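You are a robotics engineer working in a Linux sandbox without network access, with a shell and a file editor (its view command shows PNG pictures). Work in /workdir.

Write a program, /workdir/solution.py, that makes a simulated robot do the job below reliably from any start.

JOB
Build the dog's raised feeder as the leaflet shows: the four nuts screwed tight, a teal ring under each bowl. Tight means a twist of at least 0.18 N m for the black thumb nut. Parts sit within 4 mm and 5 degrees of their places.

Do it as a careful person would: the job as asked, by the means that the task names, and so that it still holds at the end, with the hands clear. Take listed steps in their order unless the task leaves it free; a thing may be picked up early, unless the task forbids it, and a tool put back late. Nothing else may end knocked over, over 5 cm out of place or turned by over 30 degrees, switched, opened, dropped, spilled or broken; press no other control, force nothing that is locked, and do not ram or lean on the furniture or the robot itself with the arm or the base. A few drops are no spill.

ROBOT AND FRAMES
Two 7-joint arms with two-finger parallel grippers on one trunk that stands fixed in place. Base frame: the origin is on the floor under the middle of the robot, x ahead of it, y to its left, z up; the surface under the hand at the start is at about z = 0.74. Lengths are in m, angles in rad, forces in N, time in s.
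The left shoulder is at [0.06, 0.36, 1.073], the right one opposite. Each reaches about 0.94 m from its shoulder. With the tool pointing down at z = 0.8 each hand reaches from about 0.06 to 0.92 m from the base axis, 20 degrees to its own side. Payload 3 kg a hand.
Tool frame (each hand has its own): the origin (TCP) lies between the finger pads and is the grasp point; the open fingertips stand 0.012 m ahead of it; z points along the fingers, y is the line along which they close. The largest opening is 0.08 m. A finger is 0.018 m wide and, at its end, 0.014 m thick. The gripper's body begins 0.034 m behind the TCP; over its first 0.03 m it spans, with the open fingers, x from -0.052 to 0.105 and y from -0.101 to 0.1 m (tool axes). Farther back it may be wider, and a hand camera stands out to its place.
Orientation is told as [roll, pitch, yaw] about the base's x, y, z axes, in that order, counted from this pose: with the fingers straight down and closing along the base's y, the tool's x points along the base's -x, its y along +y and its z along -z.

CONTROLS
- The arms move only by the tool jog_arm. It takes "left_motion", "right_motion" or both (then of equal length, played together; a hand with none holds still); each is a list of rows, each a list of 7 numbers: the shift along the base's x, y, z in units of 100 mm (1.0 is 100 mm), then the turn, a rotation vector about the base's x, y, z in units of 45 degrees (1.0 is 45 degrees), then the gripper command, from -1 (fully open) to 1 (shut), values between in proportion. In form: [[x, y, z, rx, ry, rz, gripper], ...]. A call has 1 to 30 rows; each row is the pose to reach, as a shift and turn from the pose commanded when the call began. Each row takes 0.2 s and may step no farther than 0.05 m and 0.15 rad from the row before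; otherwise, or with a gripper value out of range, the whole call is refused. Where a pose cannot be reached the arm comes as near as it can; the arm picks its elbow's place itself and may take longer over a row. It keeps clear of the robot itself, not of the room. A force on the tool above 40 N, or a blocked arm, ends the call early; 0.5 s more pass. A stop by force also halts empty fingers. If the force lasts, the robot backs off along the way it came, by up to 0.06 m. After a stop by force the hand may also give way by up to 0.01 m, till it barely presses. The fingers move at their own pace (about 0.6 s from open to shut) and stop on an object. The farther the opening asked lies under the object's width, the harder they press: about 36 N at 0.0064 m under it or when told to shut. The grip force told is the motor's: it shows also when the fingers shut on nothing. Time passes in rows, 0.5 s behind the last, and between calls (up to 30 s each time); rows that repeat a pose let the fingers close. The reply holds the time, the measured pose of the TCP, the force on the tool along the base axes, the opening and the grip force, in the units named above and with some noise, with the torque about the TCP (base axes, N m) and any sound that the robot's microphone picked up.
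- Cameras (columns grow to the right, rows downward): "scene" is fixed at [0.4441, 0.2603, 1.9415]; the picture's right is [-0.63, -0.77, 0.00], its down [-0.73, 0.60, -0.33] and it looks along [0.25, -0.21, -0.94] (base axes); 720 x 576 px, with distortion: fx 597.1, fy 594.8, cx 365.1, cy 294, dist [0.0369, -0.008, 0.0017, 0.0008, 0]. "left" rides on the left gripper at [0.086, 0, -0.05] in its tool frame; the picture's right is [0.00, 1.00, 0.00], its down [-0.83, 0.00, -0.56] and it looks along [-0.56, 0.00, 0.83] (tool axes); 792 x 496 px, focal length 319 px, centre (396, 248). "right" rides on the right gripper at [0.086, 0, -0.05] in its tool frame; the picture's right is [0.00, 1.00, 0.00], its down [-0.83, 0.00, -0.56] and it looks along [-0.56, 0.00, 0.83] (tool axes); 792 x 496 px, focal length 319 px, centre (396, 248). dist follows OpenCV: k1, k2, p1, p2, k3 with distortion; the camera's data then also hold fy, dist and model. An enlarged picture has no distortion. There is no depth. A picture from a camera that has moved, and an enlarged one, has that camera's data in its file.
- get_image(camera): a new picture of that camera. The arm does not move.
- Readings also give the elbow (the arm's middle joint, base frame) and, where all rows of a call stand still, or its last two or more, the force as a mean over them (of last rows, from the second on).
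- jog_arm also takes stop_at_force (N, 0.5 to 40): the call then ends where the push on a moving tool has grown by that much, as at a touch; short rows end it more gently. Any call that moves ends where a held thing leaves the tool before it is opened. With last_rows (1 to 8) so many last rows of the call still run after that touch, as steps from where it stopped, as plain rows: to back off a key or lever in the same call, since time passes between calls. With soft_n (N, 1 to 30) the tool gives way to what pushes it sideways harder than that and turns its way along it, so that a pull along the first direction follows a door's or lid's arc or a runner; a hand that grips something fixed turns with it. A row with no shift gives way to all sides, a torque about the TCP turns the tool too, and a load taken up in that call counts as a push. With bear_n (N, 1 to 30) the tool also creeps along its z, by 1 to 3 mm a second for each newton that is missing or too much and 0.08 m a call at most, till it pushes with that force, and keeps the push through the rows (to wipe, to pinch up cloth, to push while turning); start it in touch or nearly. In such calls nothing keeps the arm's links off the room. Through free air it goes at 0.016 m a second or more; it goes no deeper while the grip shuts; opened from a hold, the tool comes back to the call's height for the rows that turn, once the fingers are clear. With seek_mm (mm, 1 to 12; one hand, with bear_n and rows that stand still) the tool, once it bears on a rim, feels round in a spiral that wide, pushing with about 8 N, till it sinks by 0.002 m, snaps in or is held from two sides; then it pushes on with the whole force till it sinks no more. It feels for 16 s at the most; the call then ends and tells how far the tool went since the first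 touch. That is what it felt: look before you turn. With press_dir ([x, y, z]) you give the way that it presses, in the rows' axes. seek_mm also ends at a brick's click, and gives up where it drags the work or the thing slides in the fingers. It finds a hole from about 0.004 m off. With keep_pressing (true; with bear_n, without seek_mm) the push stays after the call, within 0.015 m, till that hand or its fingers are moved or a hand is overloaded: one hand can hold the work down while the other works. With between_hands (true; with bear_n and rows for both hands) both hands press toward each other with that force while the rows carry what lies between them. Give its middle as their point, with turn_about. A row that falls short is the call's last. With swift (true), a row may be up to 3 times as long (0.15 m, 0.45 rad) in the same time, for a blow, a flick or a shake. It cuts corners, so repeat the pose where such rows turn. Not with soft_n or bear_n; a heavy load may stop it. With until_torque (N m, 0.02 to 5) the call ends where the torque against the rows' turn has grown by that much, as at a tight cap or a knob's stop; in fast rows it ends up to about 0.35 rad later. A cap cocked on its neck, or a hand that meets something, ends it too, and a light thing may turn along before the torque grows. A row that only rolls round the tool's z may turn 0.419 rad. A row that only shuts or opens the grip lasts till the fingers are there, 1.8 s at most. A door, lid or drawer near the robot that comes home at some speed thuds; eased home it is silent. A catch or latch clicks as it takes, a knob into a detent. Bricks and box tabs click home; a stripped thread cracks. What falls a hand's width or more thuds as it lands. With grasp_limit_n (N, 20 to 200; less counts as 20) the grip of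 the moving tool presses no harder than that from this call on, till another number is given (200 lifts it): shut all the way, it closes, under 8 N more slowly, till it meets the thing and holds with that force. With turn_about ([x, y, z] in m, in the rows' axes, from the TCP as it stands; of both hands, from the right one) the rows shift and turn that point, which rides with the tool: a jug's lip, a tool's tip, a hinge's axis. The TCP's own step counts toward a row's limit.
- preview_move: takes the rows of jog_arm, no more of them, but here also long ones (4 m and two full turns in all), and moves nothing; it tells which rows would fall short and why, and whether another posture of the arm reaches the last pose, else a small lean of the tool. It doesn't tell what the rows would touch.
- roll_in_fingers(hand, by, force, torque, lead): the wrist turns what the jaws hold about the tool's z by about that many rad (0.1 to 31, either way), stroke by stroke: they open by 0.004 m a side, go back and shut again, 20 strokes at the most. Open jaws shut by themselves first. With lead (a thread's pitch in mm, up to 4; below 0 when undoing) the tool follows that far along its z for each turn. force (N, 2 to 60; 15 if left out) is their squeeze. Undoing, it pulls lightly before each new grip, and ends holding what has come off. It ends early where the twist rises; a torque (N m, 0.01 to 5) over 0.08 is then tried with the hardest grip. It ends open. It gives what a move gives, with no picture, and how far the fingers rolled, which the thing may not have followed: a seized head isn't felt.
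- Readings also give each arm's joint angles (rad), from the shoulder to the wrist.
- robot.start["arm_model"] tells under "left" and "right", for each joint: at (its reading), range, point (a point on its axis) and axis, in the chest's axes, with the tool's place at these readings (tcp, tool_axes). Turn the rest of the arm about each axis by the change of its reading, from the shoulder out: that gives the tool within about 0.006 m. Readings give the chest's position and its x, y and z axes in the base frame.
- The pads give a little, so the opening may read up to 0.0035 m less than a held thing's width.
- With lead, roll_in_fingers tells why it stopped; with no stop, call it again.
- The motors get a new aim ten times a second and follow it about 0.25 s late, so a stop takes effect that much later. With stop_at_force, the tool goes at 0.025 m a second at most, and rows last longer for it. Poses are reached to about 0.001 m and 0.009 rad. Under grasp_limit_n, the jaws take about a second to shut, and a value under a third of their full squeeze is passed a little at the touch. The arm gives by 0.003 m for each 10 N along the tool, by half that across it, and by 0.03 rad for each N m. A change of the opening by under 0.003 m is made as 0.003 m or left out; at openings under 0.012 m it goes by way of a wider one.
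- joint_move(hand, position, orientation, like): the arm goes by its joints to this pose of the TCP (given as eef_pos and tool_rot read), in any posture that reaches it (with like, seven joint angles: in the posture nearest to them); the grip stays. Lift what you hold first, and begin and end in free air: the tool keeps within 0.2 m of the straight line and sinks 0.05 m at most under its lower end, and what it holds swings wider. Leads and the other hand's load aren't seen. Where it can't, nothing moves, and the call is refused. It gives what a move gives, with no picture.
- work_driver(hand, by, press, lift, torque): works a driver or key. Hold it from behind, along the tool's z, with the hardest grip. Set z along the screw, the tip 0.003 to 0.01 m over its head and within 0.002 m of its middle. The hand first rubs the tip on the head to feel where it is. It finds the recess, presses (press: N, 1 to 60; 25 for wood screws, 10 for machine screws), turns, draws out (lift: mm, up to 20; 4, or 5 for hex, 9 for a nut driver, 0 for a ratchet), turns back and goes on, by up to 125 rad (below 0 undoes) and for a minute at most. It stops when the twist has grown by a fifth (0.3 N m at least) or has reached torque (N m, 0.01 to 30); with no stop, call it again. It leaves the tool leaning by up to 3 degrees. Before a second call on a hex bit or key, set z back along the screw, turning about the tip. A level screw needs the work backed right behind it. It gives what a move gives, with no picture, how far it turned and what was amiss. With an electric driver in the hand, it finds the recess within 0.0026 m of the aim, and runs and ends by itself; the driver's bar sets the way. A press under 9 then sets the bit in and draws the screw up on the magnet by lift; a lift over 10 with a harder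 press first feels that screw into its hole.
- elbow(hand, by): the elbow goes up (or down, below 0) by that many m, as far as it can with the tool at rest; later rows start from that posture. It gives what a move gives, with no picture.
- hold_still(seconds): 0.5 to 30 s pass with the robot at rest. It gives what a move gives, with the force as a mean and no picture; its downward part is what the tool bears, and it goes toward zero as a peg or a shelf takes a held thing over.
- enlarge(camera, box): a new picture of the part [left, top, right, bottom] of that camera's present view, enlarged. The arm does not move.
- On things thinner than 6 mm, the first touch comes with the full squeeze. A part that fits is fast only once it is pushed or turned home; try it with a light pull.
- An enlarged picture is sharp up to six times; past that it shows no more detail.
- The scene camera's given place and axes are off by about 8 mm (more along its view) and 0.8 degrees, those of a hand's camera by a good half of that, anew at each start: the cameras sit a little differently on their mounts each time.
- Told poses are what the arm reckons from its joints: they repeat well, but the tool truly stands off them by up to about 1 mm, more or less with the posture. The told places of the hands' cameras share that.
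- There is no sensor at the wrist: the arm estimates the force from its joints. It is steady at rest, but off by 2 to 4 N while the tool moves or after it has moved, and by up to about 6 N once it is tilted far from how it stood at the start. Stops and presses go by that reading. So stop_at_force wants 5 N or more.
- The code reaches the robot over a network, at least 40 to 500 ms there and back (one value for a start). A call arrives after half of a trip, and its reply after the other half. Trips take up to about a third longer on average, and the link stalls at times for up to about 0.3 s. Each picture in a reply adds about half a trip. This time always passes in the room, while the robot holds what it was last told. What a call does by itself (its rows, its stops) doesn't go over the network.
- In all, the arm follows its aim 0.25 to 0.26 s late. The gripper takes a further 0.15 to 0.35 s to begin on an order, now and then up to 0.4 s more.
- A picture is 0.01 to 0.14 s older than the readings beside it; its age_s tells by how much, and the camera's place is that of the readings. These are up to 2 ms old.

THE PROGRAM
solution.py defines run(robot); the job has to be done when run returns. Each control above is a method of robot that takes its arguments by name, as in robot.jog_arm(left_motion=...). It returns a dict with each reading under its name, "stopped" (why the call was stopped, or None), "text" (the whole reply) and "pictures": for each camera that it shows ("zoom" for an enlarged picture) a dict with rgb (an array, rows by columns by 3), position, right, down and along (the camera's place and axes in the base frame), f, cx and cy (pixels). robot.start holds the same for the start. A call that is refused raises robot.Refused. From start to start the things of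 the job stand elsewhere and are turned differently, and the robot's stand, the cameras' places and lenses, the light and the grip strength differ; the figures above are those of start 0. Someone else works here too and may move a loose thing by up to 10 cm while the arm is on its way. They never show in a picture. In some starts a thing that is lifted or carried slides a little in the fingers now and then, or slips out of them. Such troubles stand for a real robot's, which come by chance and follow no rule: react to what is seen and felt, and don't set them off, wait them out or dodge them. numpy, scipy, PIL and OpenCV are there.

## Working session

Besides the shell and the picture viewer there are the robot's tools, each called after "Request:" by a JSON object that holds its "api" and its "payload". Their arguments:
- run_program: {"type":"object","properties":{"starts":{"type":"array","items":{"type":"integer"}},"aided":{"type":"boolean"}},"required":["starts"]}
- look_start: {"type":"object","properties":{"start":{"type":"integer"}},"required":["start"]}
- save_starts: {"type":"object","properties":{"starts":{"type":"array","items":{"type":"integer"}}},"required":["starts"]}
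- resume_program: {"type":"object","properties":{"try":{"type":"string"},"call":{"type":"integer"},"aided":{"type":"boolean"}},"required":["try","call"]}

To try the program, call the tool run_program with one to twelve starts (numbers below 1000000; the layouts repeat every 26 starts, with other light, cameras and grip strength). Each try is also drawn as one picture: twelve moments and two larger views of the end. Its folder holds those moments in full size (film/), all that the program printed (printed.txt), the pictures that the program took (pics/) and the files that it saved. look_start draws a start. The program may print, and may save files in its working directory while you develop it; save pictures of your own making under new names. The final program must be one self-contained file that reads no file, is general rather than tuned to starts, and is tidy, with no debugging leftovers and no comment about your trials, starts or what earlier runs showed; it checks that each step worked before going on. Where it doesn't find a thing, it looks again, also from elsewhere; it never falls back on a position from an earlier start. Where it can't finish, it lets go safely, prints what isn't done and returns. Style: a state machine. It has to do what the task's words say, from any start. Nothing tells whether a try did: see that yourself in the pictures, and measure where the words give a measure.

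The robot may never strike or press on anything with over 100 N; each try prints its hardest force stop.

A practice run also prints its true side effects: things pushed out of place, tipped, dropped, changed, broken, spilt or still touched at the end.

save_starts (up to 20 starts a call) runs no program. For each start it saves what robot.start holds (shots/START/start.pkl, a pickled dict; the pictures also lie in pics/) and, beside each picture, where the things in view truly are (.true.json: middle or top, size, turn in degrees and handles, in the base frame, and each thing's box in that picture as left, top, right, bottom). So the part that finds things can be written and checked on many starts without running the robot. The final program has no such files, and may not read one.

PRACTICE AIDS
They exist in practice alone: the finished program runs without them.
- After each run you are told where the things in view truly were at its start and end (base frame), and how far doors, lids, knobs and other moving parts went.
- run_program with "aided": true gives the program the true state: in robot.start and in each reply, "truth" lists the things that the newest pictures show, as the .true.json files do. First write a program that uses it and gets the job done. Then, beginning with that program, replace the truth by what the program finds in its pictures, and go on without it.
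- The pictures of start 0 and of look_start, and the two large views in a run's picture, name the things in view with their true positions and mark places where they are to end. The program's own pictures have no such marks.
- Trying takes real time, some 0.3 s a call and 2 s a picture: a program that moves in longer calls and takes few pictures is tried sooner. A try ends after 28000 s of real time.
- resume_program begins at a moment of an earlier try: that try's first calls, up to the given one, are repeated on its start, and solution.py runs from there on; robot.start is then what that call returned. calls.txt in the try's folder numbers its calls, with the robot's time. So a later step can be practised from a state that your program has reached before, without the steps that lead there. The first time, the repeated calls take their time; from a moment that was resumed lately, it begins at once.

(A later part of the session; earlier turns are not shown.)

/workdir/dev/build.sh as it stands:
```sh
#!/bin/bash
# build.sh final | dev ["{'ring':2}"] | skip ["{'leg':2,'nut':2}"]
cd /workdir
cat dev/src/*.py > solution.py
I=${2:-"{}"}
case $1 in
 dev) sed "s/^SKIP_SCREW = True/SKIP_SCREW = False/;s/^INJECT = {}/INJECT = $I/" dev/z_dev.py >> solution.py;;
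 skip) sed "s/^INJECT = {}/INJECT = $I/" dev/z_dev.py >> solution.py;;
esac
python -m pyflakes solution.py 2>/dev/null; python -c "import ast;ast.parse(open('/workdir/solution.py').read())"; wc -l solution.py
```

```bash
cd /workdir/dev; cat src/a_geo.py src/c_parts.py
```

```text
"""Builds the dog's raised feeder: legs, top, nuts, rings and bowls."""
import copy
import functools
import itertools
import re
from contextlib import suppress
from dataclasses import dataclass, field, replace
from enum import Enum, auto
from operator import itemgetter

import cv2
import numpy as np
from numpy.lib.stride_tricks import sliding_window_view
from numpy.linalg import inv, norm
from scipy.spatial.transform import Rotation

MM = 0.001
DEG = np.pi / 180
X, Y, Z = np.eye(3)
HANDS = ("left", "right")
OPEN, SHUT = 0.08, 0.0


# ---------------------------------------------------------------- poses (4 x 4)

def frame(place=(0, 0, 0), axes=np.eye(3)):
    """A pose, or a stack of poses if the arguments are stacks."""
    place, axes = np.asarray(place, float), np.asarray(axes, float)
    pose = np.zeros(np.broadcast_shapes(place.shape[:-1], axes.shape[:-2]) + (4, 4))
    pose[..., :3, :3], pose[..., :3, 3], pose[..., 3, 3] = axes, place, 1
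    return pose


def turn(axis, angle=1.0):
    return frame(axes=Rotation.from_rotvec(np.multiply.outer(angle, axis)).as_matrix())


def carry(pose, points):
    """Points of a pose's own frame, in the frame that the pose is given in."""
    return points @ pose[..., :3, :3].swapaxes(-1, -2) + pose[..., None, :3, 3]


def at(pose):
    return pose[..., :3, 3]


def shifted(pose, by):
    return frame(by) @ pose


def above(pose, height):
    return shifted(pose, (height - at(pose)[2]) * Z)


def turn_between(a, b):
    return Rotation.from_matrix(b[:3, :3] @ a[:3, :3].T).as_rotvec()


def heading(pose):
    return np.arctan2(pose[..., 1, 0], pose[..., 0, 0])


def lean(pose):
    """Angle between a pose's z and the vertical."""
    return np.arccos(np.clip(pose[..., 2, 2], -1, 1))


def quarters(pose):
    """By how many quarter turns a part is tipped over."""
    return round(lean(pose) / (90 * DEG))


def squared(pose):
    """The pose of a round part, spun about its axis till its y is level."""
    axis = pose[:3, 2]
    level = unit(np.cross(Z, axis) if abs(axis[2]) < 0.999 else np.cross(axis, X))
    return frame(at(pose), np.c_[np.cross(level, axis), level, axis])


def wrapped(angle):
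    return (angle + np.pi) % (2 * np.pi) - np.pi


def flat(poses):
    return np.reshape(poses, (-1, 4, 4))


def unit(vectors):
    return vectors / (norm(vectors, axis=-1, keepdims=True) + 1e-12)


def grid(*axes):
    return np.stack(np.meshgrid(*axes, indexing="ij"), -1).reshape(-1, len(axes))


def span(low, high, step):
    return np.linspace(low, high, int(round((high - low) / step)) + 1)


# ---------------------------------------------------------------- the parts

TABLE, BOARD = 0.740, 0.748
BASE_TOP, PLATE_TOP, ROD_TIP = 0.7606, 0.8406, 0.859
RODS = [(-0.07, 0.16), (0.07, 0.16), (-0.07, -0.16), (0.07, -0.16)]
HOLES = [(0, 0.078), (0, -0.078)]
HALF = np.array([0.09, 0.18])
ROD_TIPS = np.array([(*rod, ROD_TIP - BASE_TOP) for rod in RODS])
RISERS = np.array([(-0.126, 0.048, 0.014), (0.126, 0.048, 0.014)])


def tube(shape, outer, inner, low, high):
    for z, up in ((low, -1), (high, 1)):
        shape.rim(outer, z, 1, up).lid(inner, outer, z)
    return shape.barrel(outer, low, high)


def leg_shape():
    shape = tube(Shape("white"), 14.05 * MM, 0, -34.3 * MM, 34.3 * MM)
    return shape.rim(4.5 * MM, 35 * MM, 0, 1).rim(4.5 * MM, -35 * MM, 0, -1)


def nut_shape():
    shape = Shape("black", spacing=1.5 * MM)
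    shape.rim(13.3 * MM, 9.8 * MM, 1, 1).lid(0, 13.3 * MM, 9.8 * MM).barrel(14.1 * MM, -4.3 * MM, 9 * MM)
    shape.rim(14 * MM, -4.3 * MM, 1, -1).lid(0, 14 * MM, -4.3 * MM)
    shape.rim(8.9 * MM, -9.8 * MM, 1, -1).barrel(8.9 * MM, -9.8 * MM, -4.3 * MM)
    return shape.rim(4.1 * MM, 10 * MM, 0, 1).rim(4.1 * MM, -10 * MM, 0, -1)


def ring_shape():
    shape = Shape("teal", [0.063 * way for way in (X, Y, -X, -Y)], 6 * MM)
    tube(shape, 69.9 * MM, 59 * MM, 5.6 * MM, 7.1 * MM)
    shape.rim(61.7 * MM, -7.3 * MM, 1, -1).lid(59 * MM, 61.7 * MM, -7.3 * MM)
    return shape.rim(59 * MM, 7.1 * MM, -1, 1).rim(59 * MM, -7.3 * MM, -1, -1)


def bowl_shape():
    shape = Shape("grey", [0.062 * way + 0.024 * Z for way in (X, Y, -X, -Y)], 5 * MM)
    return shape.rim(67.2 * MM, 23.8 * MM, 0, 1).rim(56 * MM, 23.8 * MM, 0, 1)


def base_shape():
    marks = [(x, 0.8 * y, 0) for x, y in RODS] + [(*hole, 0) for hole in HOLES]
    return Shape("bamboo", marks, 5 * MM).slab(HALF, -16.7 * MM, 0)


def plate_shape():
    shape = Shape("bamboo", [(0, 0, 0)] + [(x, 0.85 * y, 0) for x, y in RODS], 5 * MM)
    shape.slab(HALF - 0.2 * MM, -9.8 * MM, 0)
    for hole in HOLES:
        shape.rim(63.7 * MM, 0, -1, 1, hole).rim(63.7 * MM, -9.8 * MM, -1, -1, hole)
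        shape.lid(63.7 * MM, 90 * MM, 0, hole)
    for rod in RODS:
        shape.rim(4.65 * MM, 0, 0, 1, rod)
    return shape


def rod_shape():
    """The end of a rod, from its tip."""
    shape = Shape(spacing=0.8 * MM).barrel(3.9 * MM, -12 * MM, -1.5 * MM).lid(0, 2.9 * MM, 0)
    return shape.rim(2.9 * MM, 0, 0, 1).rim(3.9 * MM, -1.2 * MM, 1, 1)


def board_shape(half, rows):
    marks = grid([-0.9, 0, 0.9], rows, [0]) * [*half, 0]
    return Shape("grey", marks, 8 * MM).slab(np.array(half), -8 * MM, 0, 5 * MM)


def drum(radius, low, high):
    angles = span(0, 330, 30) * DEG
    return np.array([(radius * np.cos(a), radius * np.sin(a), z) for a in angles for z in (low, high)])


def circles(*sizes):
    """Points on circles round the z axis, each given by its radius and its height in mm."""
    angles = span(0, 345, 15) * DEG
    return MM * np.array([(radius * np.cos(a), radius * np.sin(a), z) for radius, z in sizes for a in angles])


def block(half, thickness):
    return grid([-half[0], half[0]], [-half[1], half[1]], [-thickness, 0])


def standing(height, yaws=(0,)):
    return frame(height * Z) @ turn(Z, np.array(yaws) * DEG)


def lying(yaws):
    return standing(13.5 * MM, yaws) @ turn(Y, 90 * DEG)


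def grips(place, tilts, slope=0.0, flips=(0,)):
    """Ways to hold a part: the tool's tilt from the part's axis (degrees), and its pose in the part's frame."""
    start = frame(place) @ turn(X, -slope)
    return [(min(abs(tilt), 360 - tilt), start @ turn(Z, flip * DEG) @ turn(Y, tilt * DEG) @ DOWN)
            for tilt in tilts for flip in flips]


def endwise(grip):
    """Whether the jaws close along the part's axis."""
    return abs(grip[2, 1]) > 0.7


END_GRIP = [(90, turn(X, 90 * DEG))]


@dataclass(eq=False)
class Kind:
    name: str
    count: int
    shape: Shape
    body: np.ndarray      # corners of a hull round it
    stances: np.ndarray   # the poses in which it can rest on level ground at the origin
    step: float           # of the search grid
    sure: float           # the match that counts as found
    hollow: tuple = (0, -1)  # the distance of its round openings from the middle, and their radius
    seats: list = ()      # where it belongs, in the base's frame
    twins: np.ndarray = None  # the turns that leave it looking the same
    grips: list = ()
    width: float = 0.0    # between the shut jaws
    opening: float = 0.0  # of the jaws to take it and to let it go
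    drop: float = 0.0     # it is let go this far above its seat
    underside: np.ndarray = None

    @property
    def radius(self):
        return self.body[:, 0].max()

    @property
    def slab(self):
        return len(self.body) == 8

    @property
    def small(self):
        return bool(self.radius < 0.02)

    @property
    def windows(self):
        (offset, radius), heights = self.hollow, self.body[:2, 2]
        return [drum(radius, *heights) + y * Y for y in {-offset, offset} if radius > 0]

    def jaws(self, hold):
        """The width between the shut jaws with this hold, and their opening to take it and let it go."""
        more = np.ptp(self.body[:, 2]) - 2 * self.radius if endwise(inv(hold)) else 0
        return self.width + more, min(self.opening + max(more, 0), OPEN)


DOWN = frame(axes=np.diag([-1, 1, -1]))
SPINS = turn(Z, span(0, 350, 10) * DEG)
PARTS_HALF, BOWLS_HALF = (0.185, 0.145), (0.155, 0.155)

PARTS_BOARD = Kind("parts board", 1, board_shape(PARTS_HALF, [-0.9, -0.6]), block(PARTS_HALF, 8 * MM),
                   standing(8 * MM, span(-15, 15, 3)), 10 * MM, 0.4)
BOWL_BOARD = Kind("bowl board", 1, board_shape(BOWLS_HALF, [-0.9, 0, 0.9]), block(BOWLS_HALF, 8 * MM),
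                  standing(8 * MM, span(-45, 41, 4)), 10 * MM, 0.4)
BASE = Kind("base", 1, base_shape(), block(HALF, 17 * MM), standing(BASE_TOP - TABLE, span(-24, 24, 3)),
            7 * MM, 0.5)
PLATE = Kind("top", 1, plate_shape(), block(HALF, 10 * MM), standing(24 * MM, span(-87, 90, 3)), 7 * MM, 0.55,
             hollow=(0.078, 63 * MM), seats=[(0, 0, 0.08)], twins=SPINS[::18], grips=grips(-4 * MM * Z, [0]),
             width=0.0277, opening=0.056, drop=1 * MM)
LEG = Kind("leg", 4, leg_shape(), drum(14 * MM, -35 * MM, 35 * MM),
           np.r_[standing(35 * MM), lying(span(0, 165, 15))], 4 * MM, 0.5,
           seats=[(*rod, 0.035) for rod in RODS], twins=np.r_[SPINS, turn(Y, np.pi) @ SPINS],
           grips=grips(24 * MM * Z, span(-90, 90, 5)) + END_GRIP, width=0.0266, opening=0.042, drop=8 * MM)
NUT = Kind("nut", 4, nut_shape(), drum(14 * MM, -10 * MM, 10 * MM),
           np.r_[standing(10 * MM), standing(10 * MM) @ DOWN, lying(span(0, 330, 30))], 3 * MM, 0.5,
           seats=[(*rod, 0.0975) for rod in RODS], twins=SPINS,
           grips=grips(2.5 * MM * Z, span(-90, 90, 5)) + grips(-2.5 * MM * Z, span(95, 265, 5)) + END_GRIP,
           width=0.0268, opening=0.042, drop=1 * MM)
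RING = Kind("ring", 2, ring_shape(), drum(70 * MM, -7 * MM, 7 * MM), standing(8 * MM), 4 * MM, 0.5,
            hollow=(0, 58 * MM), seats=[(*hole, 0.0752) for hole in HOLES], twins=SPINS,
            grips=grips((0, 0.0645, 0.0125), span(-30, 30, 10), flips=(0, 180)),
            width=0.0098, opening=0.036, drop=7 * MM, underside=circles((60.5, -7.3), (69, 5.6)))
BOWL = Kind("bowl", 2, bowl_shape(), np.r_[drum(68 * MM, 22 * MM, 24 * MM), drum(46 * MM, -24 * MM, 0)],
            standing(24.5 * MM), 3 * MM, 0.55, seats=[(*hole, 0.0615) for hole in HOLES], twins=SPINS,
            grips=grips((0, 0.054, 0.0105), span(-20, 20, 10), 12.6 * DEG, (0, 180)),
            width=0.004, opening=0.042, drop=28 * MM,
            underside=circles((22, -24), (45, -24), (48, -12), (51, 0), (54, 12), (66, 22)))
FAINT = 0.25  # the match that counts for the top over the base, and for a nut tinted by the top's light
ORDER = (LEG, PLATE, NUT, RING, BOWL)
ROD = rod_shape()


def colour_at(kind, views, spots):
    """Above zero where the pictures have the thing's colour; NaN where none shows the spot."""
    total, seen = 0, 0
    for view in views:
        shown = view.shows(spots)
        total = total + shown * np.tanh(view.likeness(kind.shape.colour, view.project(spots)).min(-1))
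        seen = seen + shown
    return np.where(seen > 0, total / np.maximum(seen, 1), np.nan)


def coloured(kind, views, poses):
    """Those of the poses at which the pictures have the thing's colour on most of its marks."""
    marks, misses = kind.shape.marks, np.zeros(len(poses))
    for mark in marks:
        value = colour_at(kind, views, at(poses) + poses[:, :3, :3] @ mark)
        misses += np.where(np.isnan(value), 0.4, value < 0)
        poses, misses = (values[misses <= len(marks) / 3] for values in (poses, misses))
    return poses


def promising(kind, views, places):
    """The poses on the ground at these places that have the thing's colour on its body and less of it around."""
    found = []
    for stance in kind.stances:
        poses, limit = coloured(kind, views, shifted(stance, places)), 4000 if stance[2, 2] > 0.9 else 600
        if kind.small and len(poses) > limit:
            core = np.outer([-1, 0, 1], stance[:3, 2]) * (kind.body[1, 2] - 8 * MM)
            ways = carry(turn(Z, heading(squared(stance) @ turn(Y, 45 * DEG))), drum(1, 0, 0)[::4])
            border = core[(ways @ core.T + 1e-6 * np.array([0, 1, 0])).argmax(1)] + 24 * MM * ways
            inside, around = (np.nan_to_num([colour_at(kind, views, at(poses) + spot) for spot in spots]).mean(0)
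                              for spots in (core, border))
            poses = poses[np.argsort(around - inside)[:limit]]
        found.append(poses)
    return np.concatenate(found)


def evidence(kind, poses, views, gap, stride=1):
    """The match of the outline at each pose, and for a leg or nut also that of the dark hole."""
    outline = match(kind.shape, poses, views, gap, stride)
    if not kind.small:
        return outline
    total, count = np.zeros((2, len(poses)))
    for view, end in itertools.product(views, (kind.body[0, 2], kind.body[1, 2])):
        spots = carry(poses, np.r_[[end * Z], drum(7 * MM, end, end)[::4]])
        sight = at(view.eye) - spots[:, 0]
        facing = np.sign(end) * (unit(sight) * poses[:, :3, 2]).sum(1) > 0.5
        weight = facing * view.shows(spots).all(1) * (view.focal / norm(sight, axis=1)) ** 2
        light = sample(view.log, view.project(spots)).mean(-1)
        total += weight * np.tanh(np.maximum(light[:, 1:].min(1) - light[:, 0], 0) / 0.25)
        count += weight
    return np.where(count > 0, 0.65 * outline + 0.35 * total / (count + 1e-9), 0.85 * outline)


def settle(kind, pose, views, firm=False):
    """The fitted pose of a thing that rests near the given one, and how well it matches.
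    Firm says that its height and lean are known well."""
    level = firm or kind.slab and kind is not PLATE
    tilt = 0.3 * DEG if level else 3 * DEG
    freedom = [10 * MM, 10 * MM, (0.5 if firm else 2 if level else 6) * MM, tilt, tilt, 8 * DEG]
    reaches = [4, 3, 2, 1.2, 0.8] if kind.small else [9, 7, 5, 3, 2, 1, 1]
    pose, found = fit(kind.shape, pose, views, freedom, MM * np.array(reaches))
    return pose, evidence(kind, pose[None], views, 1.5 * MM)[0] * (0.7 + 0.3 * found)


def settle_near(kind, poses, views, reach, firm=False):
    """The same for a thing that is shifted by up to the reach from one of these poses."""
    poses = flat(shifted(poses, grid(*[span(-reach, reach, reach / 4)] * 2, [0])[:, None]))
    return settle(kind, poses[evidence(kind, poses, views, 0.2 * reach, 3).argmax()], views, firm)


def best_fit(kind, fits, views):
    """The best of these fits. A lying leg that matches poorly may have an end propped up on something."""
    pose, score = max(fits, key=itemgetter(1))
    if kind is not LEG or quarters(pose) != 1 or score > 0.75:
        return pose, score
    spots = frame(grid(*at(pose)[:2, None], [TABLE, BOARD]))[:, None]
    ways = flat(spots @ turn(Z, heading(squared(pose) @ turn(Y, -90 * DEG)) + span(-7, 7, 7) * DEG))
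    propped = []
    for pitch in np.array([-34, -24, -14, 14, 24, 34]) * DEG:
        height = kind.body[1, 2] * abs(np.sin(pitch)) + kind.radius * np.cos(pitch)
        propped.append(settle_near(kind, ways @ frame(height * Z) @ turn(Y, 90 * DEG + pitch), views, 12 * MM))
    other, better = max(propped, key=itemgetter(1))
    possible = carry(other, kind.body)[:, 2].min() > TABLE - 5 * MM
    return (other, better) if possible and better > max(score, kind.sure) + 0.1 else (pose, score)


def cover(views, kind, pose):
    """Tells the views what a thing hides."""
    corners = carry(pose, kind.body)
    for view, face in itertools.product(views, (0, 1) if kind.windows else (0,)):
        view.hide(corners, corners[:, 2].max() - 1.2 * MM, [carry(pose, window[face::2]) for window in kind.windows])


def search(kind, views, poses, count, sure):
    """The best fits, up to a count, of things that are at or near some of these poses.
    For a leg or nut it goes on past a fair match, in case there is a better one."""
    def near(pose, distance):
        return norm(at(poses) - at(pose), axis=1) < distance

    views = [view.copy() for view in views]
    if len(poses) > 1500:
        rough = evidence(kind, poses, views, kind.step, len(kind.shape.edges) // 30 | 1)
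        poses = poses[np.argsort(-rough)[:1500]]
    scores, found = evidence(kind, poses, views, 0.7 * kind.step, 3), []
    for _ in range(count + (7 if kind.small else 3)):
        if sum(score > sure + 0.15 * kind.small for _, score in found) == count or not (scores > 0.2).any():
            break
        here, fits = near(poses[scores.argmax()], max(kind.radius, 40 * MM)), []
        while len(fits) < (8 if kind.small else 4) and (scores[here] > 0.6 * max([0.3] + [s for _, s in fits])).any():
            best = poses[(scores * here).argmax()]
            fits.append(settle(kind, best, views))
            scores[near(best, (1.6 if kind.small else 2.5) * kind.step) & (poses[:, :3, 2] @ best[:3, 2] > 0.98)] = 0
        pose, score = best_fit(kind, fits, views)
        scores[near(pose, 1.7 * kind.radius)] = 0
        if score > sure:
            found.append((pose, score))
            cover(views, kind, pose)
            changed = near(pose, 0.12) & (scores > 0) & (count > 1)
            scores[changed] = evidence(kind, poses[changed], views, 0.7 * kind.step, 3)
    return sorted(found, key=itemgetter(1), reverse=True)[:count]


def find_hold(kind, hold, views, margin):
    """Where a part truly sits in the fingers. It may have slid straight down; that it has moved
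    otherwise between the pads is believed if this fits better by the margin."""
    tool, tilt = views[0].tool, (0.5 if kind.small else 2) * DEG
    side, fits = (0.7 if kind.small else 3) * MM, []
    drops = span(0, 12, 1) * MM
    slides = grid(span(-9, 9, 3) * MM, [0], span(-6, 12, 3) * MM, span(-24, 24, 6) * DEG)
    for poses, sizes, freedom, pivot in (
            (shifted(tool @ hold, -drops[:, None] * Z), drops,
             [side, side, 2 * MM, tilt, tilt, tilt], frame(at(tool))),
            (tool @ frame(slides[:, :3]) @ turn(Y, slides[:, 3]) @ hold, norm(slides * [1, 1, 1, 0.05], axis=1),
             [3 * MM, MM, 3 * MM, tilt, 4 * DEG, tilt], tool)):
        best = poses[(match(kind.shape, poses, views, 1.5 * MM, 3) - 8 * sizes).argmax()]
        fits.append(fit(kind.shape, best, views, freedom, MM * np.array([3, 2, 1.2, 0.8, 0.5]), pivot))
    pose, found = fits[bool(fits[1][1] > fits[0][1] + margin)]
    return inv(tool) @ pose if found > 0.35 else hold


def find_rod(tip, view):
    """Where the tip of a rod is seen near a point: that point if the picture leaves it open, None
    if no rod is there. Its plain end face tells the tip from the turns of the thread."""
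    poses = frame(tip + grid(*[span(-7, 7, 0.7)] * 2, [0]) * MM)
    faces = carry(poses, drum(2.1 * MM, 0, 0))
    shown, mottle = view.shows(faces).all(1), sample(view.log, view.project(faces)).mean(-1).std(1)
    scores = shown * (match(ROD, poses, [view], 0.6 * MM) - 2 * mottle)
    pose, found = fit(ROD, poses[scores.argmax()], [view], [2 * MM, 2 * MM, 0.2 * MM, 0, 0, 0],
                      MM * np.array([1, 0.6, 0.4]))
    if scores.max() > 0.6 and found > 0.76 and unit(at(view.eye) - tip)[2] > 0.3:
        return at(pose)
    return None if scores.max() < 0.4 and shown.mean() > 0.7 else tip


def find_slab(slab, views, spot):
    """The level pose of the base or the top, most exact near a spot; None if it is not seen."""
    freedom = [5 * MM, 5 * MM, 0.5 * MM, 0.1 * DEG, 0.1 * DEG, 1.5 * DEG]
    if sum(view.trace(slab.kind.shape, slab.pose[None])[-1].sum() for view in views) < 30:
        return slab.pose
    pose, found = fit(slab.kind.shape, slab.pose, views, freedom, MM * np.array([7, 5, 3, 2]))
    piece = slab.kind.shape.around(carry(inv(pose), spot[None]), 0.11)
    pose, near = fit(piece, pose, views, freedom[:5] + [0.3 * DEG], MM * np.array([5, 3, 2, 1, 0.7]), frame(spot))
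    return frame((*at(pose)[:2], at(slab.pose)[2])) @ turn(Z, heading(pose)) if max(found, near) > 0.36 else None


def find_seated(kind, seat, views):
    """Whether the pictures show a part in this seat, and not just cocked over it."""
    shifts = MM * grid(*[span(-6, 6, 2)] * 2, [0, -3.5, -7] if kind is NUT else [0])
    poses, tilt = shifted(seat, shifts), DEG if kind.small else 4 * DEG
    if kind is RING:
        cocked = turn(SPINS[::3, :3, 0] * 5.8 * DEG)
        poses = np.r_[poses, flat(shifted(seat @ cocked, (shifts[::2] + 6 * MM * Z)[:, None]))]
    best = poses[match(kind.shape, poses, views, 1.5 * MM, 3).argmax()]
    freedom = [2 * MM, 2 * MM, MM if kind.small else 3 * MM, tilt, tilt, DEG]
    pose, _ = fit(kind.shape, best, views, freedom, MM * np.array([4, 3, 2, 1.2, 0.8]))
    off = at(pose) - at(seat)
    placed = norm(off[:2]) < 9 * MM and (kind.small or off[2] < 4 * MM and lean(pose) < 3.5 * DEG)
    steel = kind is not BOWL or (colour_at(kind, views, carry(pose, kind.shape.marks)) < 0).sum() < 2
    enough = FAINT if kind in (PLATE, NUT) else 0.5
    return placed and steel and match(kind.shape, pose[None], views, 1.5 * MM)[0] > enough
```

```bash
cd /workdir/dev; export OMP_NUM_THREADS=1 OPENBLAS_NUM_THREADS=1; ./build.sh final; awk 'length>120{print FILENAME": "FNR}' ../solution.py; (time python fake.py 0 2>&1 | tail -5) 2>&1 & (time python fake.py 13 0.04 2>&1 | tail -8) 2>&1; wait
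```

```text
1744 solution.py
tighten: the nut stopped -2 mm over its place at 0.0 N m
0 calls 314 troubles 1 [] {'CAL': 1, 'SUR': 3, 'DEC': 25, 'FET': 15, 'CAR': 15, 'LOW': 15, 'REL': 15, 'DRA': 1, 'TIG': 7, 'REC': 1, 'FIN': 1}

real	0m29.219s
user	0m26.928s
sys	0m0.920s
tighten: the hand did not get to the nut
tighten: the hand did not get to the nut
tighten: the nut stopped 10 mm over its place at 0.0 N m
tighten: the nut stopped -2 mm over its place at 0.0 N m
fetch: the fingers missed the ring
survey: no
lower: the held thing left the tool
13 calls 504 troubles 15 [] {'CAL': 1, 'SUR': 16, 'DEC': 36, 'FET': 20, 'CAR': 20, 'LOW': 20, 'REL': 13, 'REC': 15, 'DRA': 1, 'TIG': 13, 'FIN': 1}

real	0m30.973s
user	0m28.904s
sys	0m0.610s
```

```bash
cd /workdir; ls -d */ | head -30; ls tries 2>/dev/null | tail -30; d=$(ls -d */022_start171 2>/dev/null | head -1); echo $d; cat $d/printed.txt; sed -n 132,152p $d/calls.txt | cut -c1-220
```

```text
dev/
pics/
runs/
shots/
start0/
runs/022_start171
fetch: stopped in row 6 (left hand): the held thing left the tool; the commanded pose is now the measured one
132 228.9 s jog_arm
133 230.3 s jog_arm
134 230.4 s get_image
135 230.6 s enlarge
136 230.7 s enlarge
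137 232.1 s jog_arm
138 233.5 s jog_arm
139 236.2 s jog_arm
140 238.2 s jog_arm
141 242.0 s jog_arm
142 245.8 s jog_arm
143 246.8 s jog_arm
144 248.5 s jog_arm
145 250.3 s jog_arm
146 250.4 s get_image
147 254.4 s jog_arm
148 256.4 s jog_arm
149 256.5 s get_image
150 256.7 s enlarge
151 258.9 s jog_arm
152 261.5 s jog_arm
```

```bash
cd /workdir/dev; export OMP_NUM_THREADS=1 OPENBLAS_NUM_THREADS=1; cat t_rec.py | head -40; (timeout 560 python t_rec.py > /tmp/t_rec.out 2>&1; tail -30 /tmp/t_rec.out)
```

```text
from core import *
import time,sys
from multiprocessing import Pool
def one(run):
    V=survey_views(run); t=time.time(); B=recognise(Bench(),[v.copy() for v in V]); t1=time.time()-t
    W=world(int(run.split('start')[1])); o=[]
    t=time.time(); B2=recognise(B,[v.copy() for v in V]); t2=time.time()-t
    for b in (B,B2):
        e={}
        for p in b.parts:
            d=min((w for w in W if w.kind is p.kind),key=lambda w:norm(at(w.pose)-at(p.pose))); e[p.kind.name]=max(e.get(p.kind.name,0),norm(at(d.pose)-at(p.pose))*1e3)
        o.append('%d '%len(b.parts)+' '.join('%.0f'%v for v in e.values()))
    return '%s %.0fs %.0fs '%(run,t1,t2)+' | '.join(o)
cv2.setNumThreads(1)
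for l in Pool(2).imap(one,RUNS): print(l,flush=True)
011_start31 29s 3s 16 1 1 2 2 1 1 4 1 | 16 1 1 2 2 1 1 4 1
011_start37 29s 3s 16 1 1 1 2 0 2 3 2 | 16 1 1 1 2 0 2 3 2
011_start40 28s 3s 16 2 2 4 2 2 3 3 3 | 16 2 2 2 2 2 3 3 3
011_start46 34s 3s 16 2 1 3 2 1 3 4 2 | 16 2 1 4 2 1 1 4 2
013_start53 37s 3s 16 1 1 1 1 1 0 1 1 | 16 1 1 1 1 0 0 1 1
013_start55 39s 3s 16 4 1 4 3 1 2 6 5 | 16 4 1 4 3 1 2 6 5
013_start57 39s 4s 16 1 1 2 2 0 0 2 2 | 16 1 1 2 2 0 0 2 2
013_start58 61s 4s 16 1 0 1 2 0 1 2 2 | 16 1 1 1 2 0 1 2 2
013_start60 37s 4s 16 2 1 3 3 1 2 2 3 | 16 2 1 3 3 1 2 2 3
013_start64 41s 3s 16 1 1 2 2 1 2 1 2 | 16 1 1 2 2 1 2 1 2
013_start66 40s 4s 16 2 1 3 2 1 2 3 2 | 16 2 1 3 2 1 1 3 2
013_start71 39s 3s 16 2 3 3 3 2 3 4 3 | 16 2 3 3 3 2 3 4 3
013_start72 35s 3s 16 1 1 1 1 1 1 3 2 | 16 1 1 2 1 1 1 3 2
013_start73 59s 3s 16 2 0 3 2 0 2 1 1 | 16 2 0 3 2 0 2 1 1
013_start75 38s 3s 16 1 1 2 2 1 1 3 1 | 16 1 1 2 2 1 1 3 1
013_start77 37s 3s 16 1 1 1 2 1 1 1 2 | 16 1 1 1 2 1 1 2 2
```

```bash
cd /workdir; ls runs | tail -8; wc -l solution.py; tail -3 solution.py
```

```text
022_start169
022_start171
022_start172
022_start174
022_start178
022_start180
023_start171
023_start180
1744 solution.py

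def run(robot):
    Job(robot).run()
```

```bash
cd /workdir; cat > solution.py <<'E'
def run(robot):
    print(robot.start["text"])
E
sed -n 1,3p runs/022_start171/calls.txt; ls runs/022_start171
```

```text
1 0.1 s get_image
2 0.7 s enlarge
3 0.8 s enlarge
calls.txt
film
film.png
pics
printed.txt
solution.py
```

Request:
{"api": "resume_program", "payload": {"try": "022_start171", "call": 143}}

```text
start 171: the program ran to its end; ended at 247 s after 0 calls; force stops 1, the hardest at 46 N; side effects: feeder top is still touched; picture: runs/024_start171/film.png
truly, at the start (base frame, m): feeder base middle [0.765, 0.085, 0.8], turned -90.0 degrees; feeder top middle [0.763, 0.483, 0.767], turned 0.0 degrees; white leg middle [0.903, 0.35, 0.783], turned 180.0 degrees; white leg middle [0.582, 0.17, 0.775], turned -37.0 degrees; white leg middle [0.932, 0.302, 0.783], turned -173.0 degrees; white leg middle [0.62, 0.115, 0.775], turned 21.0 degrees; teal ring middle [0.667, -0.197, 0.755], turned 90.0 degrees; small steel bowl middle [0.823, -0.197, 0.772], turned 90.0 degrees; teal ring middle [0.631, -0.371, 0.755], turned -7.0 degrees; small steel bowl middle [0.862, -0.416, 0.772], turned -61.0 degrees; black thumb nut middle [0.723, 0.35, 0.758], turned 180.0 degrees; black thumb nut middle [0.557, 0.325, 0.75], turned -145.0 degrees; black thumb nut middle [0.643, 0.35, 0.758], turned 180.0 degrees; black thumb nut middle [0.591, 0.238, 0.75], turned -153.0 degrees; grey bowl board middle [0.745, -0.275, 0.744], turned -90.0 degrees; grey parts board middle [0.763, 0.435, 0.751], turned 0.0 degrees
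truly, at the end (base frame, m): feeder base middle [0.727, 0.085, 0.8], turned -90.0 degrees; feeder top middle [0.728, 0.085, 0.839], turned 90.0 degrees; white leg middle [0.798, 0.245, 0.796], turned 175.0 degrees; white leg middle [0.656, 0.245, 0.796], turned -27.0 degrees; white leg middle [0.656, -0.075, 0.796], turned 155.0 degrees; white leg middle [0.798, -0.074, 0.796], turned 1.0 degrees; teal ring middle [0.667, -0.197, 0.755], turned 90.0 degrees; small steel bowl middle [0.823, -0.197, 0.772], turned 90.0 degrees; teal ring middle [0.631, -0.371, 0.755], turned -7.0 degrees; small steel bowl middle [0.862, -0.416, 0.772], turned -61.0 degrees; black thumb nut middle [0.723, 0.35, 0.758], turned 180.0 degrees; black thumb nut middle [0.557, 0.325, 0.75], turned -145.0 degrees; black thumb nut middle [0.643, 0.35, 0.758], turned 180.0 degrees; black thumb nut middle [0.591, 0.238, 0.75], turned -153.0 degrees; grey parts board middle [0.763, 0.435, 0.751], turned 0.0 degrees; grey bowl board middle [0.745, -0.275, 0.744], turned -90.0 degrees
clock: 246.8
left_eef_pos: [0.7271, 0.0853, 0.8399]
left_tool_rot: [-0.018, 0.002, 0.002]
left_contact_force: [-8.2, 1.9, 2.2]
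left_torque: [0.11, -0.29, -0.01]
left_width: 0.0278
left_gripper_force: 25.7
left_joint angles: [0.518, 0.82, -0.168, 1.457, 0.18, 0.874, 0.29]
left_elbow: [0.316, 0.2299, 1.229]
right_eef_pos: [0.4497, -0.48, 1.0805]
right_tool_rot: [-0.002, 0.0, -0.004]
right_contact_force: [-0.3, 1.3, 1.6]
right_torque: [-0.03, -0.01, -0.07]
right_width: 0.0415
right_gripper_force: 0.0
right_joint angles: [-0.134, -0.438, -0.152, 2.491, -0.073, 1.086, -0.234]
right_elbow: [-0.0009, -0.3639, 1.3941]
left joints allow a turn about the tool's z of: [4.363, -2.094]
chest position: [-0.0001, -0.0, 1.0731]
chest axes: [[1.0, -0.0001, 0.0002], [0.0001, 1.0, -0.0001], [-0.0002, 0.0001, 1.0]]
stops so far: 1, the hardest at 46 N
stopped in row 3 (left hand): the force on the tool passed its limit at 46 N (the readings are from after the stop); the commanded pose is now the measured one
```

Request:
{"api": "resume_program", "payload": {"try": "022_start171", "call": 146}}

```text
start 171: the program ran to its end; ended at 250 s after 0 calls; force stops 1, the hardest at 46 N; side effects: none; picture: runs/025_start171/film.png
truly, at the start (base frame, m): feeder base middle [0.765, 0.085, 0.8], turned -90.0 degrees; feeder top middle [0.763, 0.483, 0.767], turned 0.0 degrees; white leg middle [0.903, 0.35, 0.783], turned 180.0 degrees; white leg middle [0.582, 0.17, 0.775], turned -37.0 degrees; white leg middle [0.932, 0.302, 0.783], turned -173.0 degrees; white leg middle [0.62, 0.115, 0.775], turned 21.0 degrees; teal ring middle [0.667, -0.197, 0.755], turned 90.0 degrees; small steel bowl middle [0.823, -0.197, 0.772], turned 90.0 degrees; teal ring middle [0.631, -0.371, 0.755], turned -7.0 degrees; small steel bowl middle [0.862, -0.416, 0.772], turned -61.0 degrees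; black thumb nut middle [0.723, 0.35, 0.758], turned 180.0 degrees; black thumb nut middle [0.557, 0.325, 0.75], turned -145.0 degrees; black thumb nut middle [0.643, 0.35, 0.758], turned 180.0 degrees; black thumb nut middle [0.591, 0.238, 0.75], turned -153.0 degrees; grey bowl board middle [0.745, -0.275, 0.744], turned -90.0 degrees; grey parts board middle [0.763, 0.435, 0.751], turned 0.0 degrees
truly, at the end (base frame, m): feeder base middle [0.727, 0.085, 0.8], turned -90.0 degrees; feeder top middle [0.728, 0.085, 0.839], turned 90.0 degrees; white leg middle [0.798, 0.245, 0.796], turned 175.0 degrees; white leg middle [0.656, 0.245, 0.796], turned -27.0 degrees; white leg middle [0.656, -0.075, 0.796], turned 155.0 degrees; white leg middle [0.798, -0.074, 0.796], turned 1.0 degrees; teal ring middle [0.667, -0.197, 0.755], turned 90.0 degrees; small steel bowl middle [0.823, -0.197, 0.772], turned 90.0 degrees; teal ring middle [0.631, -0.371, 0.755], turned -7.0 degrees; small steel bowl middle [0.862, -0.416, 0.772], turned -61.0 degrees; black thumb nut middle [0.723, 0.35, 0.758], turned 180.0 degrees; black thumb nut middle [0.557, 0.325, 0.75], turned -145.0 degrees; black thumb nut middle [0.643, 0.35, 0.758], turned 180.0 degrees; black thumb nut middle [0.591, 0.238, 0.75], turned -153.0 degrees; raised feeder leaflet middle [1.11, 0.115, 0.873], turned -89.0 degrees; grey parts board middle [0.763, 0.435, 0.751], turned 0.0 degrees
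taken
```

Request:
{"api": "resume_program", "payload": {"try": "022_start171", "call": 141}}

```text
start 171: the program ran to its end; ended at 242 s after 0 calls; force stops 0; side effects: feeder top is still touched; picture: runs/026_start171/film.png
truly, at the start (base frame, m): feeder base middle [0.765, 0.085, 0.8], turned -90.0 degrees; feeder top middle [0.763, 0.483, 0.767], turned 0.0 degrees; white leg middle [0.903, 0.35, 0.783], turned 180.0 degrees; white leg middle [0.582, 0.17, 0.775], turned -37.0 degrees; white leg middle [0.932, 0.302, 0.783], turned -173.0 degrees; white leg middle [0.62, 0.115, 0.775], turned 21.0 degrees; teal ring middle [0.667, -0.197, 0.755], turned 90.0 degrees; small steel bowl middle [0.823, -0.197, 0.772], turned 90.0 degrees; teal ring middle [0.631, -0.371, 0.755], turned -7.0 degrees; small steel bowl middle [0.862, -0.416, 0.772], turned -61.0 degrees; black thumb nut middle [0.723, 0.35, 0.758], turned 180.0 degrees; black thumb nut middle [0.557, 0.325, 0.75], turned -145.0 degrees; black thumb nut middle [0.643, 0.35, 0.758], turned 180.0 degrees; black thumb nut middle [0.591, 0.238, 0.75], turned -153.0 degrees; grey bowl board middle [0.745, -0.275, 0.744], turned -90.0 degrees; grey parts board middle [0.763, 0.435, 0.751], turned 0.0 degrees
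truly, at the end (base frame, m): feeder base middle [0.727, 0.085, 0.8], turned -90.0 degrees; feeder top middle [0.728, 0.085, 0.839], turned 90.0 degrees; white leg middle [0.798, 0.245, 0.796], turned 175.0 degrees; white leg middle [0.656, 0.246, 0.796], turned -27.0 degrees; white leg middle [0.656, -0.075, 0.796], turned 155.0 degrees; white leg middle [0.798, -0.074, 0.796], turned 1.0 degrees; teal ring middle [0.667, -0.197, 0.755], turned 90.0 degrees; small steel bowl middle [0.823, -0.197, 0.772], turned 90.0 degrees; teal ring middle [0.631, -0.371, 0.755], turned -7.0 degrees; small steel bowl middle [0.862, -0.416, 0.772], turned -61.0 degrees; black thumb nut middle [0.723, 0.35, 0.758], turned 180.0 degrees; black thumb nut middle [0.557, 0.325, 0.75], turned -145.0 degrees; black thumb nut middle [0.643, 0.35, 0.758], turned 180.0 degrees; black thumb nut middle [0.591, 0.238, 0.75], turned -153.0 degrees; grey parts board middle [0.763, 0.435, 0.751], turned 0.0 degrees; grey bowl board middle [0.745, -0.275, 0.744], turned -90.0 degrees
clock: 242.0
left_eef_pos: [0.727, 0.0853, 0.84]
left_tool_rot: [-0.011, 0.002, 0.002]
left_contact_force: [-4.6, 0.8, 10.9]
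left_torque: [-0.07, -0.1, -0.06]
left_width: 0.0278
left_gripper_force: 25.7
left_joint angles: [0.525, 0.822, -0.175, 1.454, 0.18, 0.878, 0.293]
left_elbow: [0.315, 0.2279, 1.228]
right_eef_pos: [0.4496, -0.4799, 1.0804]
right_tool_rot: [-0.002, 0.002, -0.004]
right_contact_force: [-0.7, 1.2, 0.8]
right_torque: [-0.08, -0.02, -0.09]
right_width: 0.0415
right_gripper_force: 0.0
right_joint angles: [-0.134, -0.438, -0.15, 2.492, -0.073, 1.086, -0.234]
right_elbow: [-0.0009, -0.3639, 1.3941]
left joints allow a turn about the tool's z of: [4.363, -2.094]
chest position: [-0.0003, -0.0, 1.0731]
chest axes: [[1.0, 0.0, 0.0004], [0.0, 1.0, 0.0], [-0.0004, 0.0, 1.0]]
```

```bash
cd /workdir/dev; ./build.sh skip "{'top':1,'bowl':2}"
```

```text
1830 solution.py
```

Request:
{"api": "run_program", "payload": {"starts": [180,171,166,153], "aided": true}}

```text
start 180: the program ran to its end; ended at 1452 s after 784 calls; force stops 4, the hardest at 40 N; side effects: none; picture: runs/027_start180/film.png
truly, at the start (base frame, m): feeder base middle [0.765, 0.085, 0.8], turned -90.0 degrees; feeder top middle [0.774, 0.498, 0.767], turned -2.0 degrees; white leg middle [0.908, 0.36, 0.783], turned 178.0 degrees; white leg middle [0.843, 0.351, 0.783], turned -5.0 degrees; white leg middle [0.944, 0.225, 0.775], turned -131.0 degrees; white leg middle [0.772, 0.33, 0.783], turned 178.0 degrees; teal ring middle [0.667, -0.197, 0.755], turned 90.0 degrees; small steel bowl middle [0.85, -0.194, 0.772], turned -6.0 degrees; teal ring middle [0.605, -0.413, 0.753], turned -81.0 degrees; small steel bowl middle [0.812, -0.405, 0.772], turned 44.0 degrees; black thumb nut middle [0.618, 0.076, 0.75], turned 46.0 degrees; black thumb nut middle [0.563,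 0.099, 0.75], turned 61.0 degrees; black thumb nut middle [0.614, 0.211, 0.75], turned -99.0 degrees; black thumb nut middle [0.626, 0.36, 0.758], turned -155.0 degrees; grey bowl board middle [0.745, -0.275, 0.744], turned -90.0 degrees; grey parts board middle [0.772, 0.45, 0.751], turned -2.0 degrees
truly, at the end (base frame, m): feeder base middle [0.728, 0.084, 0.8], turned -90.0 degrees; feeder top middle [0.689, 0.317, 0.762], turned 47.0 degrees; white leg middle [0.797, 0.244, 0.796], turned 158.0 degrees; white leg middle [0.657, -0.076, 0.796], turned -34.0 degrees; white leg middle [0.798, -0.075, 0.796], turned -148.0 degrees; white leg middle [0.658, 0.244, 0.796], turned 169.0 degrees; teal ring middle [0.667, -0.197, 0.755], turned 90.0 degrees; small steel bowl middle [0.85, -0.194, 0.772], turned -6.0 degrees; teal ring middle [0.605, -0.413, 0.753], turned -81.0 degrees; small steel bowl middle [0.812, -0.405, 0.772], turned 44.0 degrees; black thumb nut middle [0.606, 0.387, 0.761], turned -86.0 degrees; black thumb nut middle [0.563, 0.099, 0.75], turned 61.0 degrees; black thumb nut middle [0.846, 0.275, 0.75], turned -9.0 degrees; black thumb nut middle [0.545, 0.399, 0.753], turned -100.0 degrees
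ow the measured one
carry: stopped in row 13 (left hand): the arm was blocked; the commanded pose is now the measured one
carry: stopped in row 14 (left hand): the arm was blocked (hand on something outside); the commanded pose is now the measured one
carry: stopped in row 14 (left hand): the arm was blocked; the commanded pose is now the measured one
carry: stopped in row 13 (left hand): the force on the tool passed its limit at 40 N (the readings are from after the stop); the commanded pose is now the measured one
carry: stopped in row 14 (left hand): the arm was blocked; the commanded pose is now the measured one
carry: stopped in row 13 (left hand): the arm was blocked; the commanded pose is now the measured one
carry: stopped in row 14 (left hand): the arm was blocked; the commanded pose is now the measured one
carry: stopped in row 13 (left hand): the force on the tool passed its limit at 40 N (the readings are from after the stop); the commanded pose is now the measured one
carry: stopped in row 13 (left hand): the force on the tool passed its limit at 40 N (the readings are from after the stop); the commanded pose is now the measured one
carry: stopped in row 14 (left hand): the arm was blocked; the commanded pose is now the measured one
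carry: stopped in row 14 (left hand): the arm was blocked; the commanded pose is now the measured one
carry: stopped in row 13 (left hand): the arm was blocked; the commanded pose is now the measured one
carry: stopped in row 13 (left hand): the arm was blocked; the commanded pose is now the measured one
carry: stopped in row 14 (left hand): the arm was blocked; the commanded pose is now the measured one
carry: stopped in row 14 (left hand): the arm was blocked; the commanded pose is now the measured one
carry: stopped in row 13 (left hand): the arm was blocked; the commanded pose is now the measured one
carry: stopped in row 13 (left hand): the arm was blocked (hand on something outside); the commanded pose is now the measured one
carry: stopped in row 13 (left hand): the arm was blocked (hand on something outside); the commanded pose is now the measured one
carry: stopped in row 13 (left hand): the arm was blocked (hand on something outside); the commanded pose is now the measured one
carry: stopped in row 13 (left hand): the arm was blocked; the commanded pose is now the measured one
Not done: 1 top(s) not in place
Not done: 4 nut(s) not in place
Not done: 2 ring(s) not in place
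Not done: 2 bowl(s) not in place

start 171: the program ran to its end; ended at 294 s after 160 calls; force stops 1, the hardest at 40 N; side effects: none; picture: runs/027_start171/film.png
truly, at the start (base frame, m): feeder base middle [0.765, 0.085, 0.8], turned -90.0 degrees; feeder top middle [0.763, 0.483, 0.767], turned 0.0 degrees; white leg middle [0.903, 0.35, 0.783], turned 180.0 degrees; white leg middle [0.582, 0.17, 0.775], turned -37.0 degrees; white leg middle [0.932, 0.302, 0.783], turned -173.0 degrees; white leg middle [0.62, 0.115, 0.775], turned 21.0 degrees; teal ring middle [0.667, -0.197, 0.755], turned 90.0 degrees; small steel bowl middle [0.823, -0.197, 0.772], turned 90.0 degrees; teal ring middle [0.631, -0.371, 0.755], turned -7.0 degrees; small steel bowl middle [0.862, -0.416, 0.772], turned -61.0 degrees; black thumb nut middle [0.723, 0.35, 0.758], turned 180.0 degrees; black thumb nut middle [0.557, 0.325, 0.75], turned -145.0 degrees; black thumb nut middle [0.643, 0.35, 0.758], turned 180.0 degrees; black thumb nut middle [0.591, 0.238, 0.75], turned -153.0 degrees; grey bowl board middle [0.745, -0.275, 0.744], turned -90.0 degrees; grey parts board middle [0.763, 0.435, 0.751], turned 0.0 degrees
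truly, at the end (base frame, m): feeder base middle [0.734, 0.081, 0.8], turned -92.0 degrees; feeder top middle [0.763, 0.483, 0.767], turned 0.0 degrees; white leg middle [0.985, 0.314, 0.753], turned 140.0 degrees; white leg middle [0.669, 0.244, 0.796], turned -29.0 degrees; white leg middle [0.658, -0.076, 0.796], turned 149.0 degrees; white leg middle [0.799, -0.08, 0.796], turned 0.0 degrees; teal ring middle [0.667, -0.197, 0.755], turned 90.0 degrees; small steel bowl middle [0.823, -0.197, 0.772], turned 90.0 degrees; teal ring middle [0.631, -0.371, 0.755], turned -7.0 degrees; small steel bowl middle [0.862, -0.416, 0.772], turned -61.0 degrees; black thumb nut middle [0.723, 0.35, 0.758], turned 180.0 degrees; black thumb nut middle [0.591, 0.238, 0.75], turned -153.0 degrees
fetch: stopped in row 7 (left hand): the held thing left the tool; the commanded pose is now the measured one
fetch: stopped in row 4 (left hand): the held thing left the tool; the commanded pose is now the measured one
Not done: 1 leg(s) not in place
Not done: 1 top(s) not in place
Not done: 4 nut(s) not in place
Not done: 2 ring(s) not in place
Not done: 2 bowl(s) not in place

start 166: the program ran to its end; ended at 851 s after 473 calls; force stops 0; side effects: none; picture: runs/027_start166/film.png
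truly, at the start (base frame, m): feeder base middle [0.765, 0.085, 0.8], turned -90.0 degrees; feeder top middle [0.753, 0.497, 0.767], turned 4.0 degrees; white leg middle [0.902, 0.375, 0.783], turned -176.0 degrees; white leg middle [0.86, 0.337, 0.783], turned -176.0 degrees; white leg middle [0.937, 0.32, 0.783], turned 156.0 degrees; white leg middle [0.622, 0.258, 0.775], turned 156.0 degrees; teal ring middle [0.665, -0.206, 0.755], turned 91.0 degrees; small steel bowl middle [0.854, -0.2, 0.772], turned -88.0 degrees; teal ring middle [0.608, -0.4, 0.754], turned 136.0 degrees; small steel bowl middle [0.829, -0.418, 0.772], turned 176.0 degrees; black thumb nut middle [0.672, 0.369, 0.758], turned -1.0 degrees; black thumb nut middle [0.587, 0.099, 0.75], turned 97.0 degrees; black thumb nut middle [0.604, 0.365, 0.758], turned -115.0 degrees; black thumb nut middle [0.629, 0.172, 0.75], turned 116.0 degrees; grey bowl board middle [0.744, -0.283, 0.744], turned -89.0 degrees
truly, at the end (base frame, m): feeder base middle [0.726, 0.088, 0.8], turned -90.0 degrees; feeder top middle [0.726, 0.089, 0.836], turned 90.0 degrees; white leg middle [0.655, -0.072, 0.796], turned 127.0 degrees; white leg middle [0.795, -0.072, 0.796], turned -88.0 degrees; teal ring middle [0.725, 0.168, 0.836], turned 123.0 degrees; small steel bowl middle [0.727, 0.011, 0.822], turned -88.0 degrees; teal ring middle [0.725, 0.011, 0.836], turned -164.0 degrees; small steel bowl middle [0.724, 0.169, 0.822], turned -108.0 degrees; black thumb nut middle [0.656, 0.248, 0.858], turned -13.0 degrees; black thumb nut middle [0.796, 0.248, 0.858], turned 97.0 degrees; black thumb nut middle [0.796, -0.072, 0.858], turned -63.0 degrees; black thumb nut middle [0.656, -0.072, 0.858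], turned 102.0 degrees
fetch: stopped in row 4 (right hand): the held thing left the tool; the commanded pose is now the measured one
fetch: stopped in row 5 (left hand): the held thing left the tool; the commanded pose is now the measured one
carry: injected drop
Not found: 1 nut(s)
carry: injected drop
carry: injected drop

start 153: the program ran to its end; ended at 413 s after 184 calls; force stops 0; side effects: none; picture: runs/027_start153/film.png
truly, at the start (base frame, m): feeder base middle [0.765, 0.185, 0.8], turned -90.0 degrees; feeder top middle [0.775, 0.588, 0.767], turned -1.0 degrees; white leg middle [0.913, 0.453, 0.783], turned 179.0 degrees; white leg middle [0.552, 0.149, 0.775], turned -100.0 degrees; white leg middle [0.823, 0.454, 0.783], turned 179.0 degrees; white leg middle [0.628, 0.328, 0.775], turned -24.0 degrees; teal ring middle [0.656, -0.123, 0.755], turned 90.0 degrees; small steel bowl middle [0.834, -0.118, 0.772], turned 11.0 degrees; teal ring middle [0.656, -0.279, 0.755], turned 90.0 degrees; small steel bowl middle [0.844, -0.322, 0.772], turned 108.0 degrees; black thumb nut middle [0.733, 0.456, 0.758], turned 179.0 degrees; black thumb nut middle [0.556, 0.448, 0.75], turned -14.0 degrees; black thumb nut middle [0.598, 0.21, 0.75], turned -41.0 degrees; black thumb nut middle [0.636, 0.458, 0.758], turned 74.0 degrees; grey bowl board middle [0.734, -0.201, 0.744], turned -90.0 degrees
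truly, at the end (base frame, m): feeder base middle [0.709, 0.186, 0.8], turned -90.0 degrees; feeder top middle [0.737, 0.344, 0.864], turned 54.0 degrees; white leg middle [0.78, 0.026, 0.796], turned 150.0 degrees; white leg middle [0.639, 0.346, 0.796], turned -82.0 degrees; white leg middle [0.639, 0.026, 0.796], turned 153.0 degrees; white leg middle [0.78, 0.346, 0.796], turned -15.0 degrees; teal ring middle [0.656, -0.123, 0.755], turned 90.0 degrees; small steel bowl middle [0.834, -0.118, 0.772], turned 11.0 degrees; teal ring middle [0.656, -0.279, 0.755], turned 90.0 degrees; small steel bowl middle [0.844, -0.322, 0.772], turned 108.0 degrees; black thumb nut middle [0.733, 0.456, 0.758], turned 179.0 degrees; black thumb nut middle [0.556, 0.448, 0.75], turned -14.0 degrees; black thumb nut middle [0.82, 0.447, 0.758], turned -31.0 degrees; black thumb nut middle [0.636, 0.458, 0.758], turned 74.0 degrees
carry: injected drop
Not found: 2 leg(s)
Not found: 1 top(s)
Not found: 2 nut(s)
Not done: 2 leg(s) not in place
Not done: 1 top(s) not in place
Not done: 4 nut(s) not in place
Not done: 2 ring(s) not in place
Not done: 2 bowl(s) not in place
```

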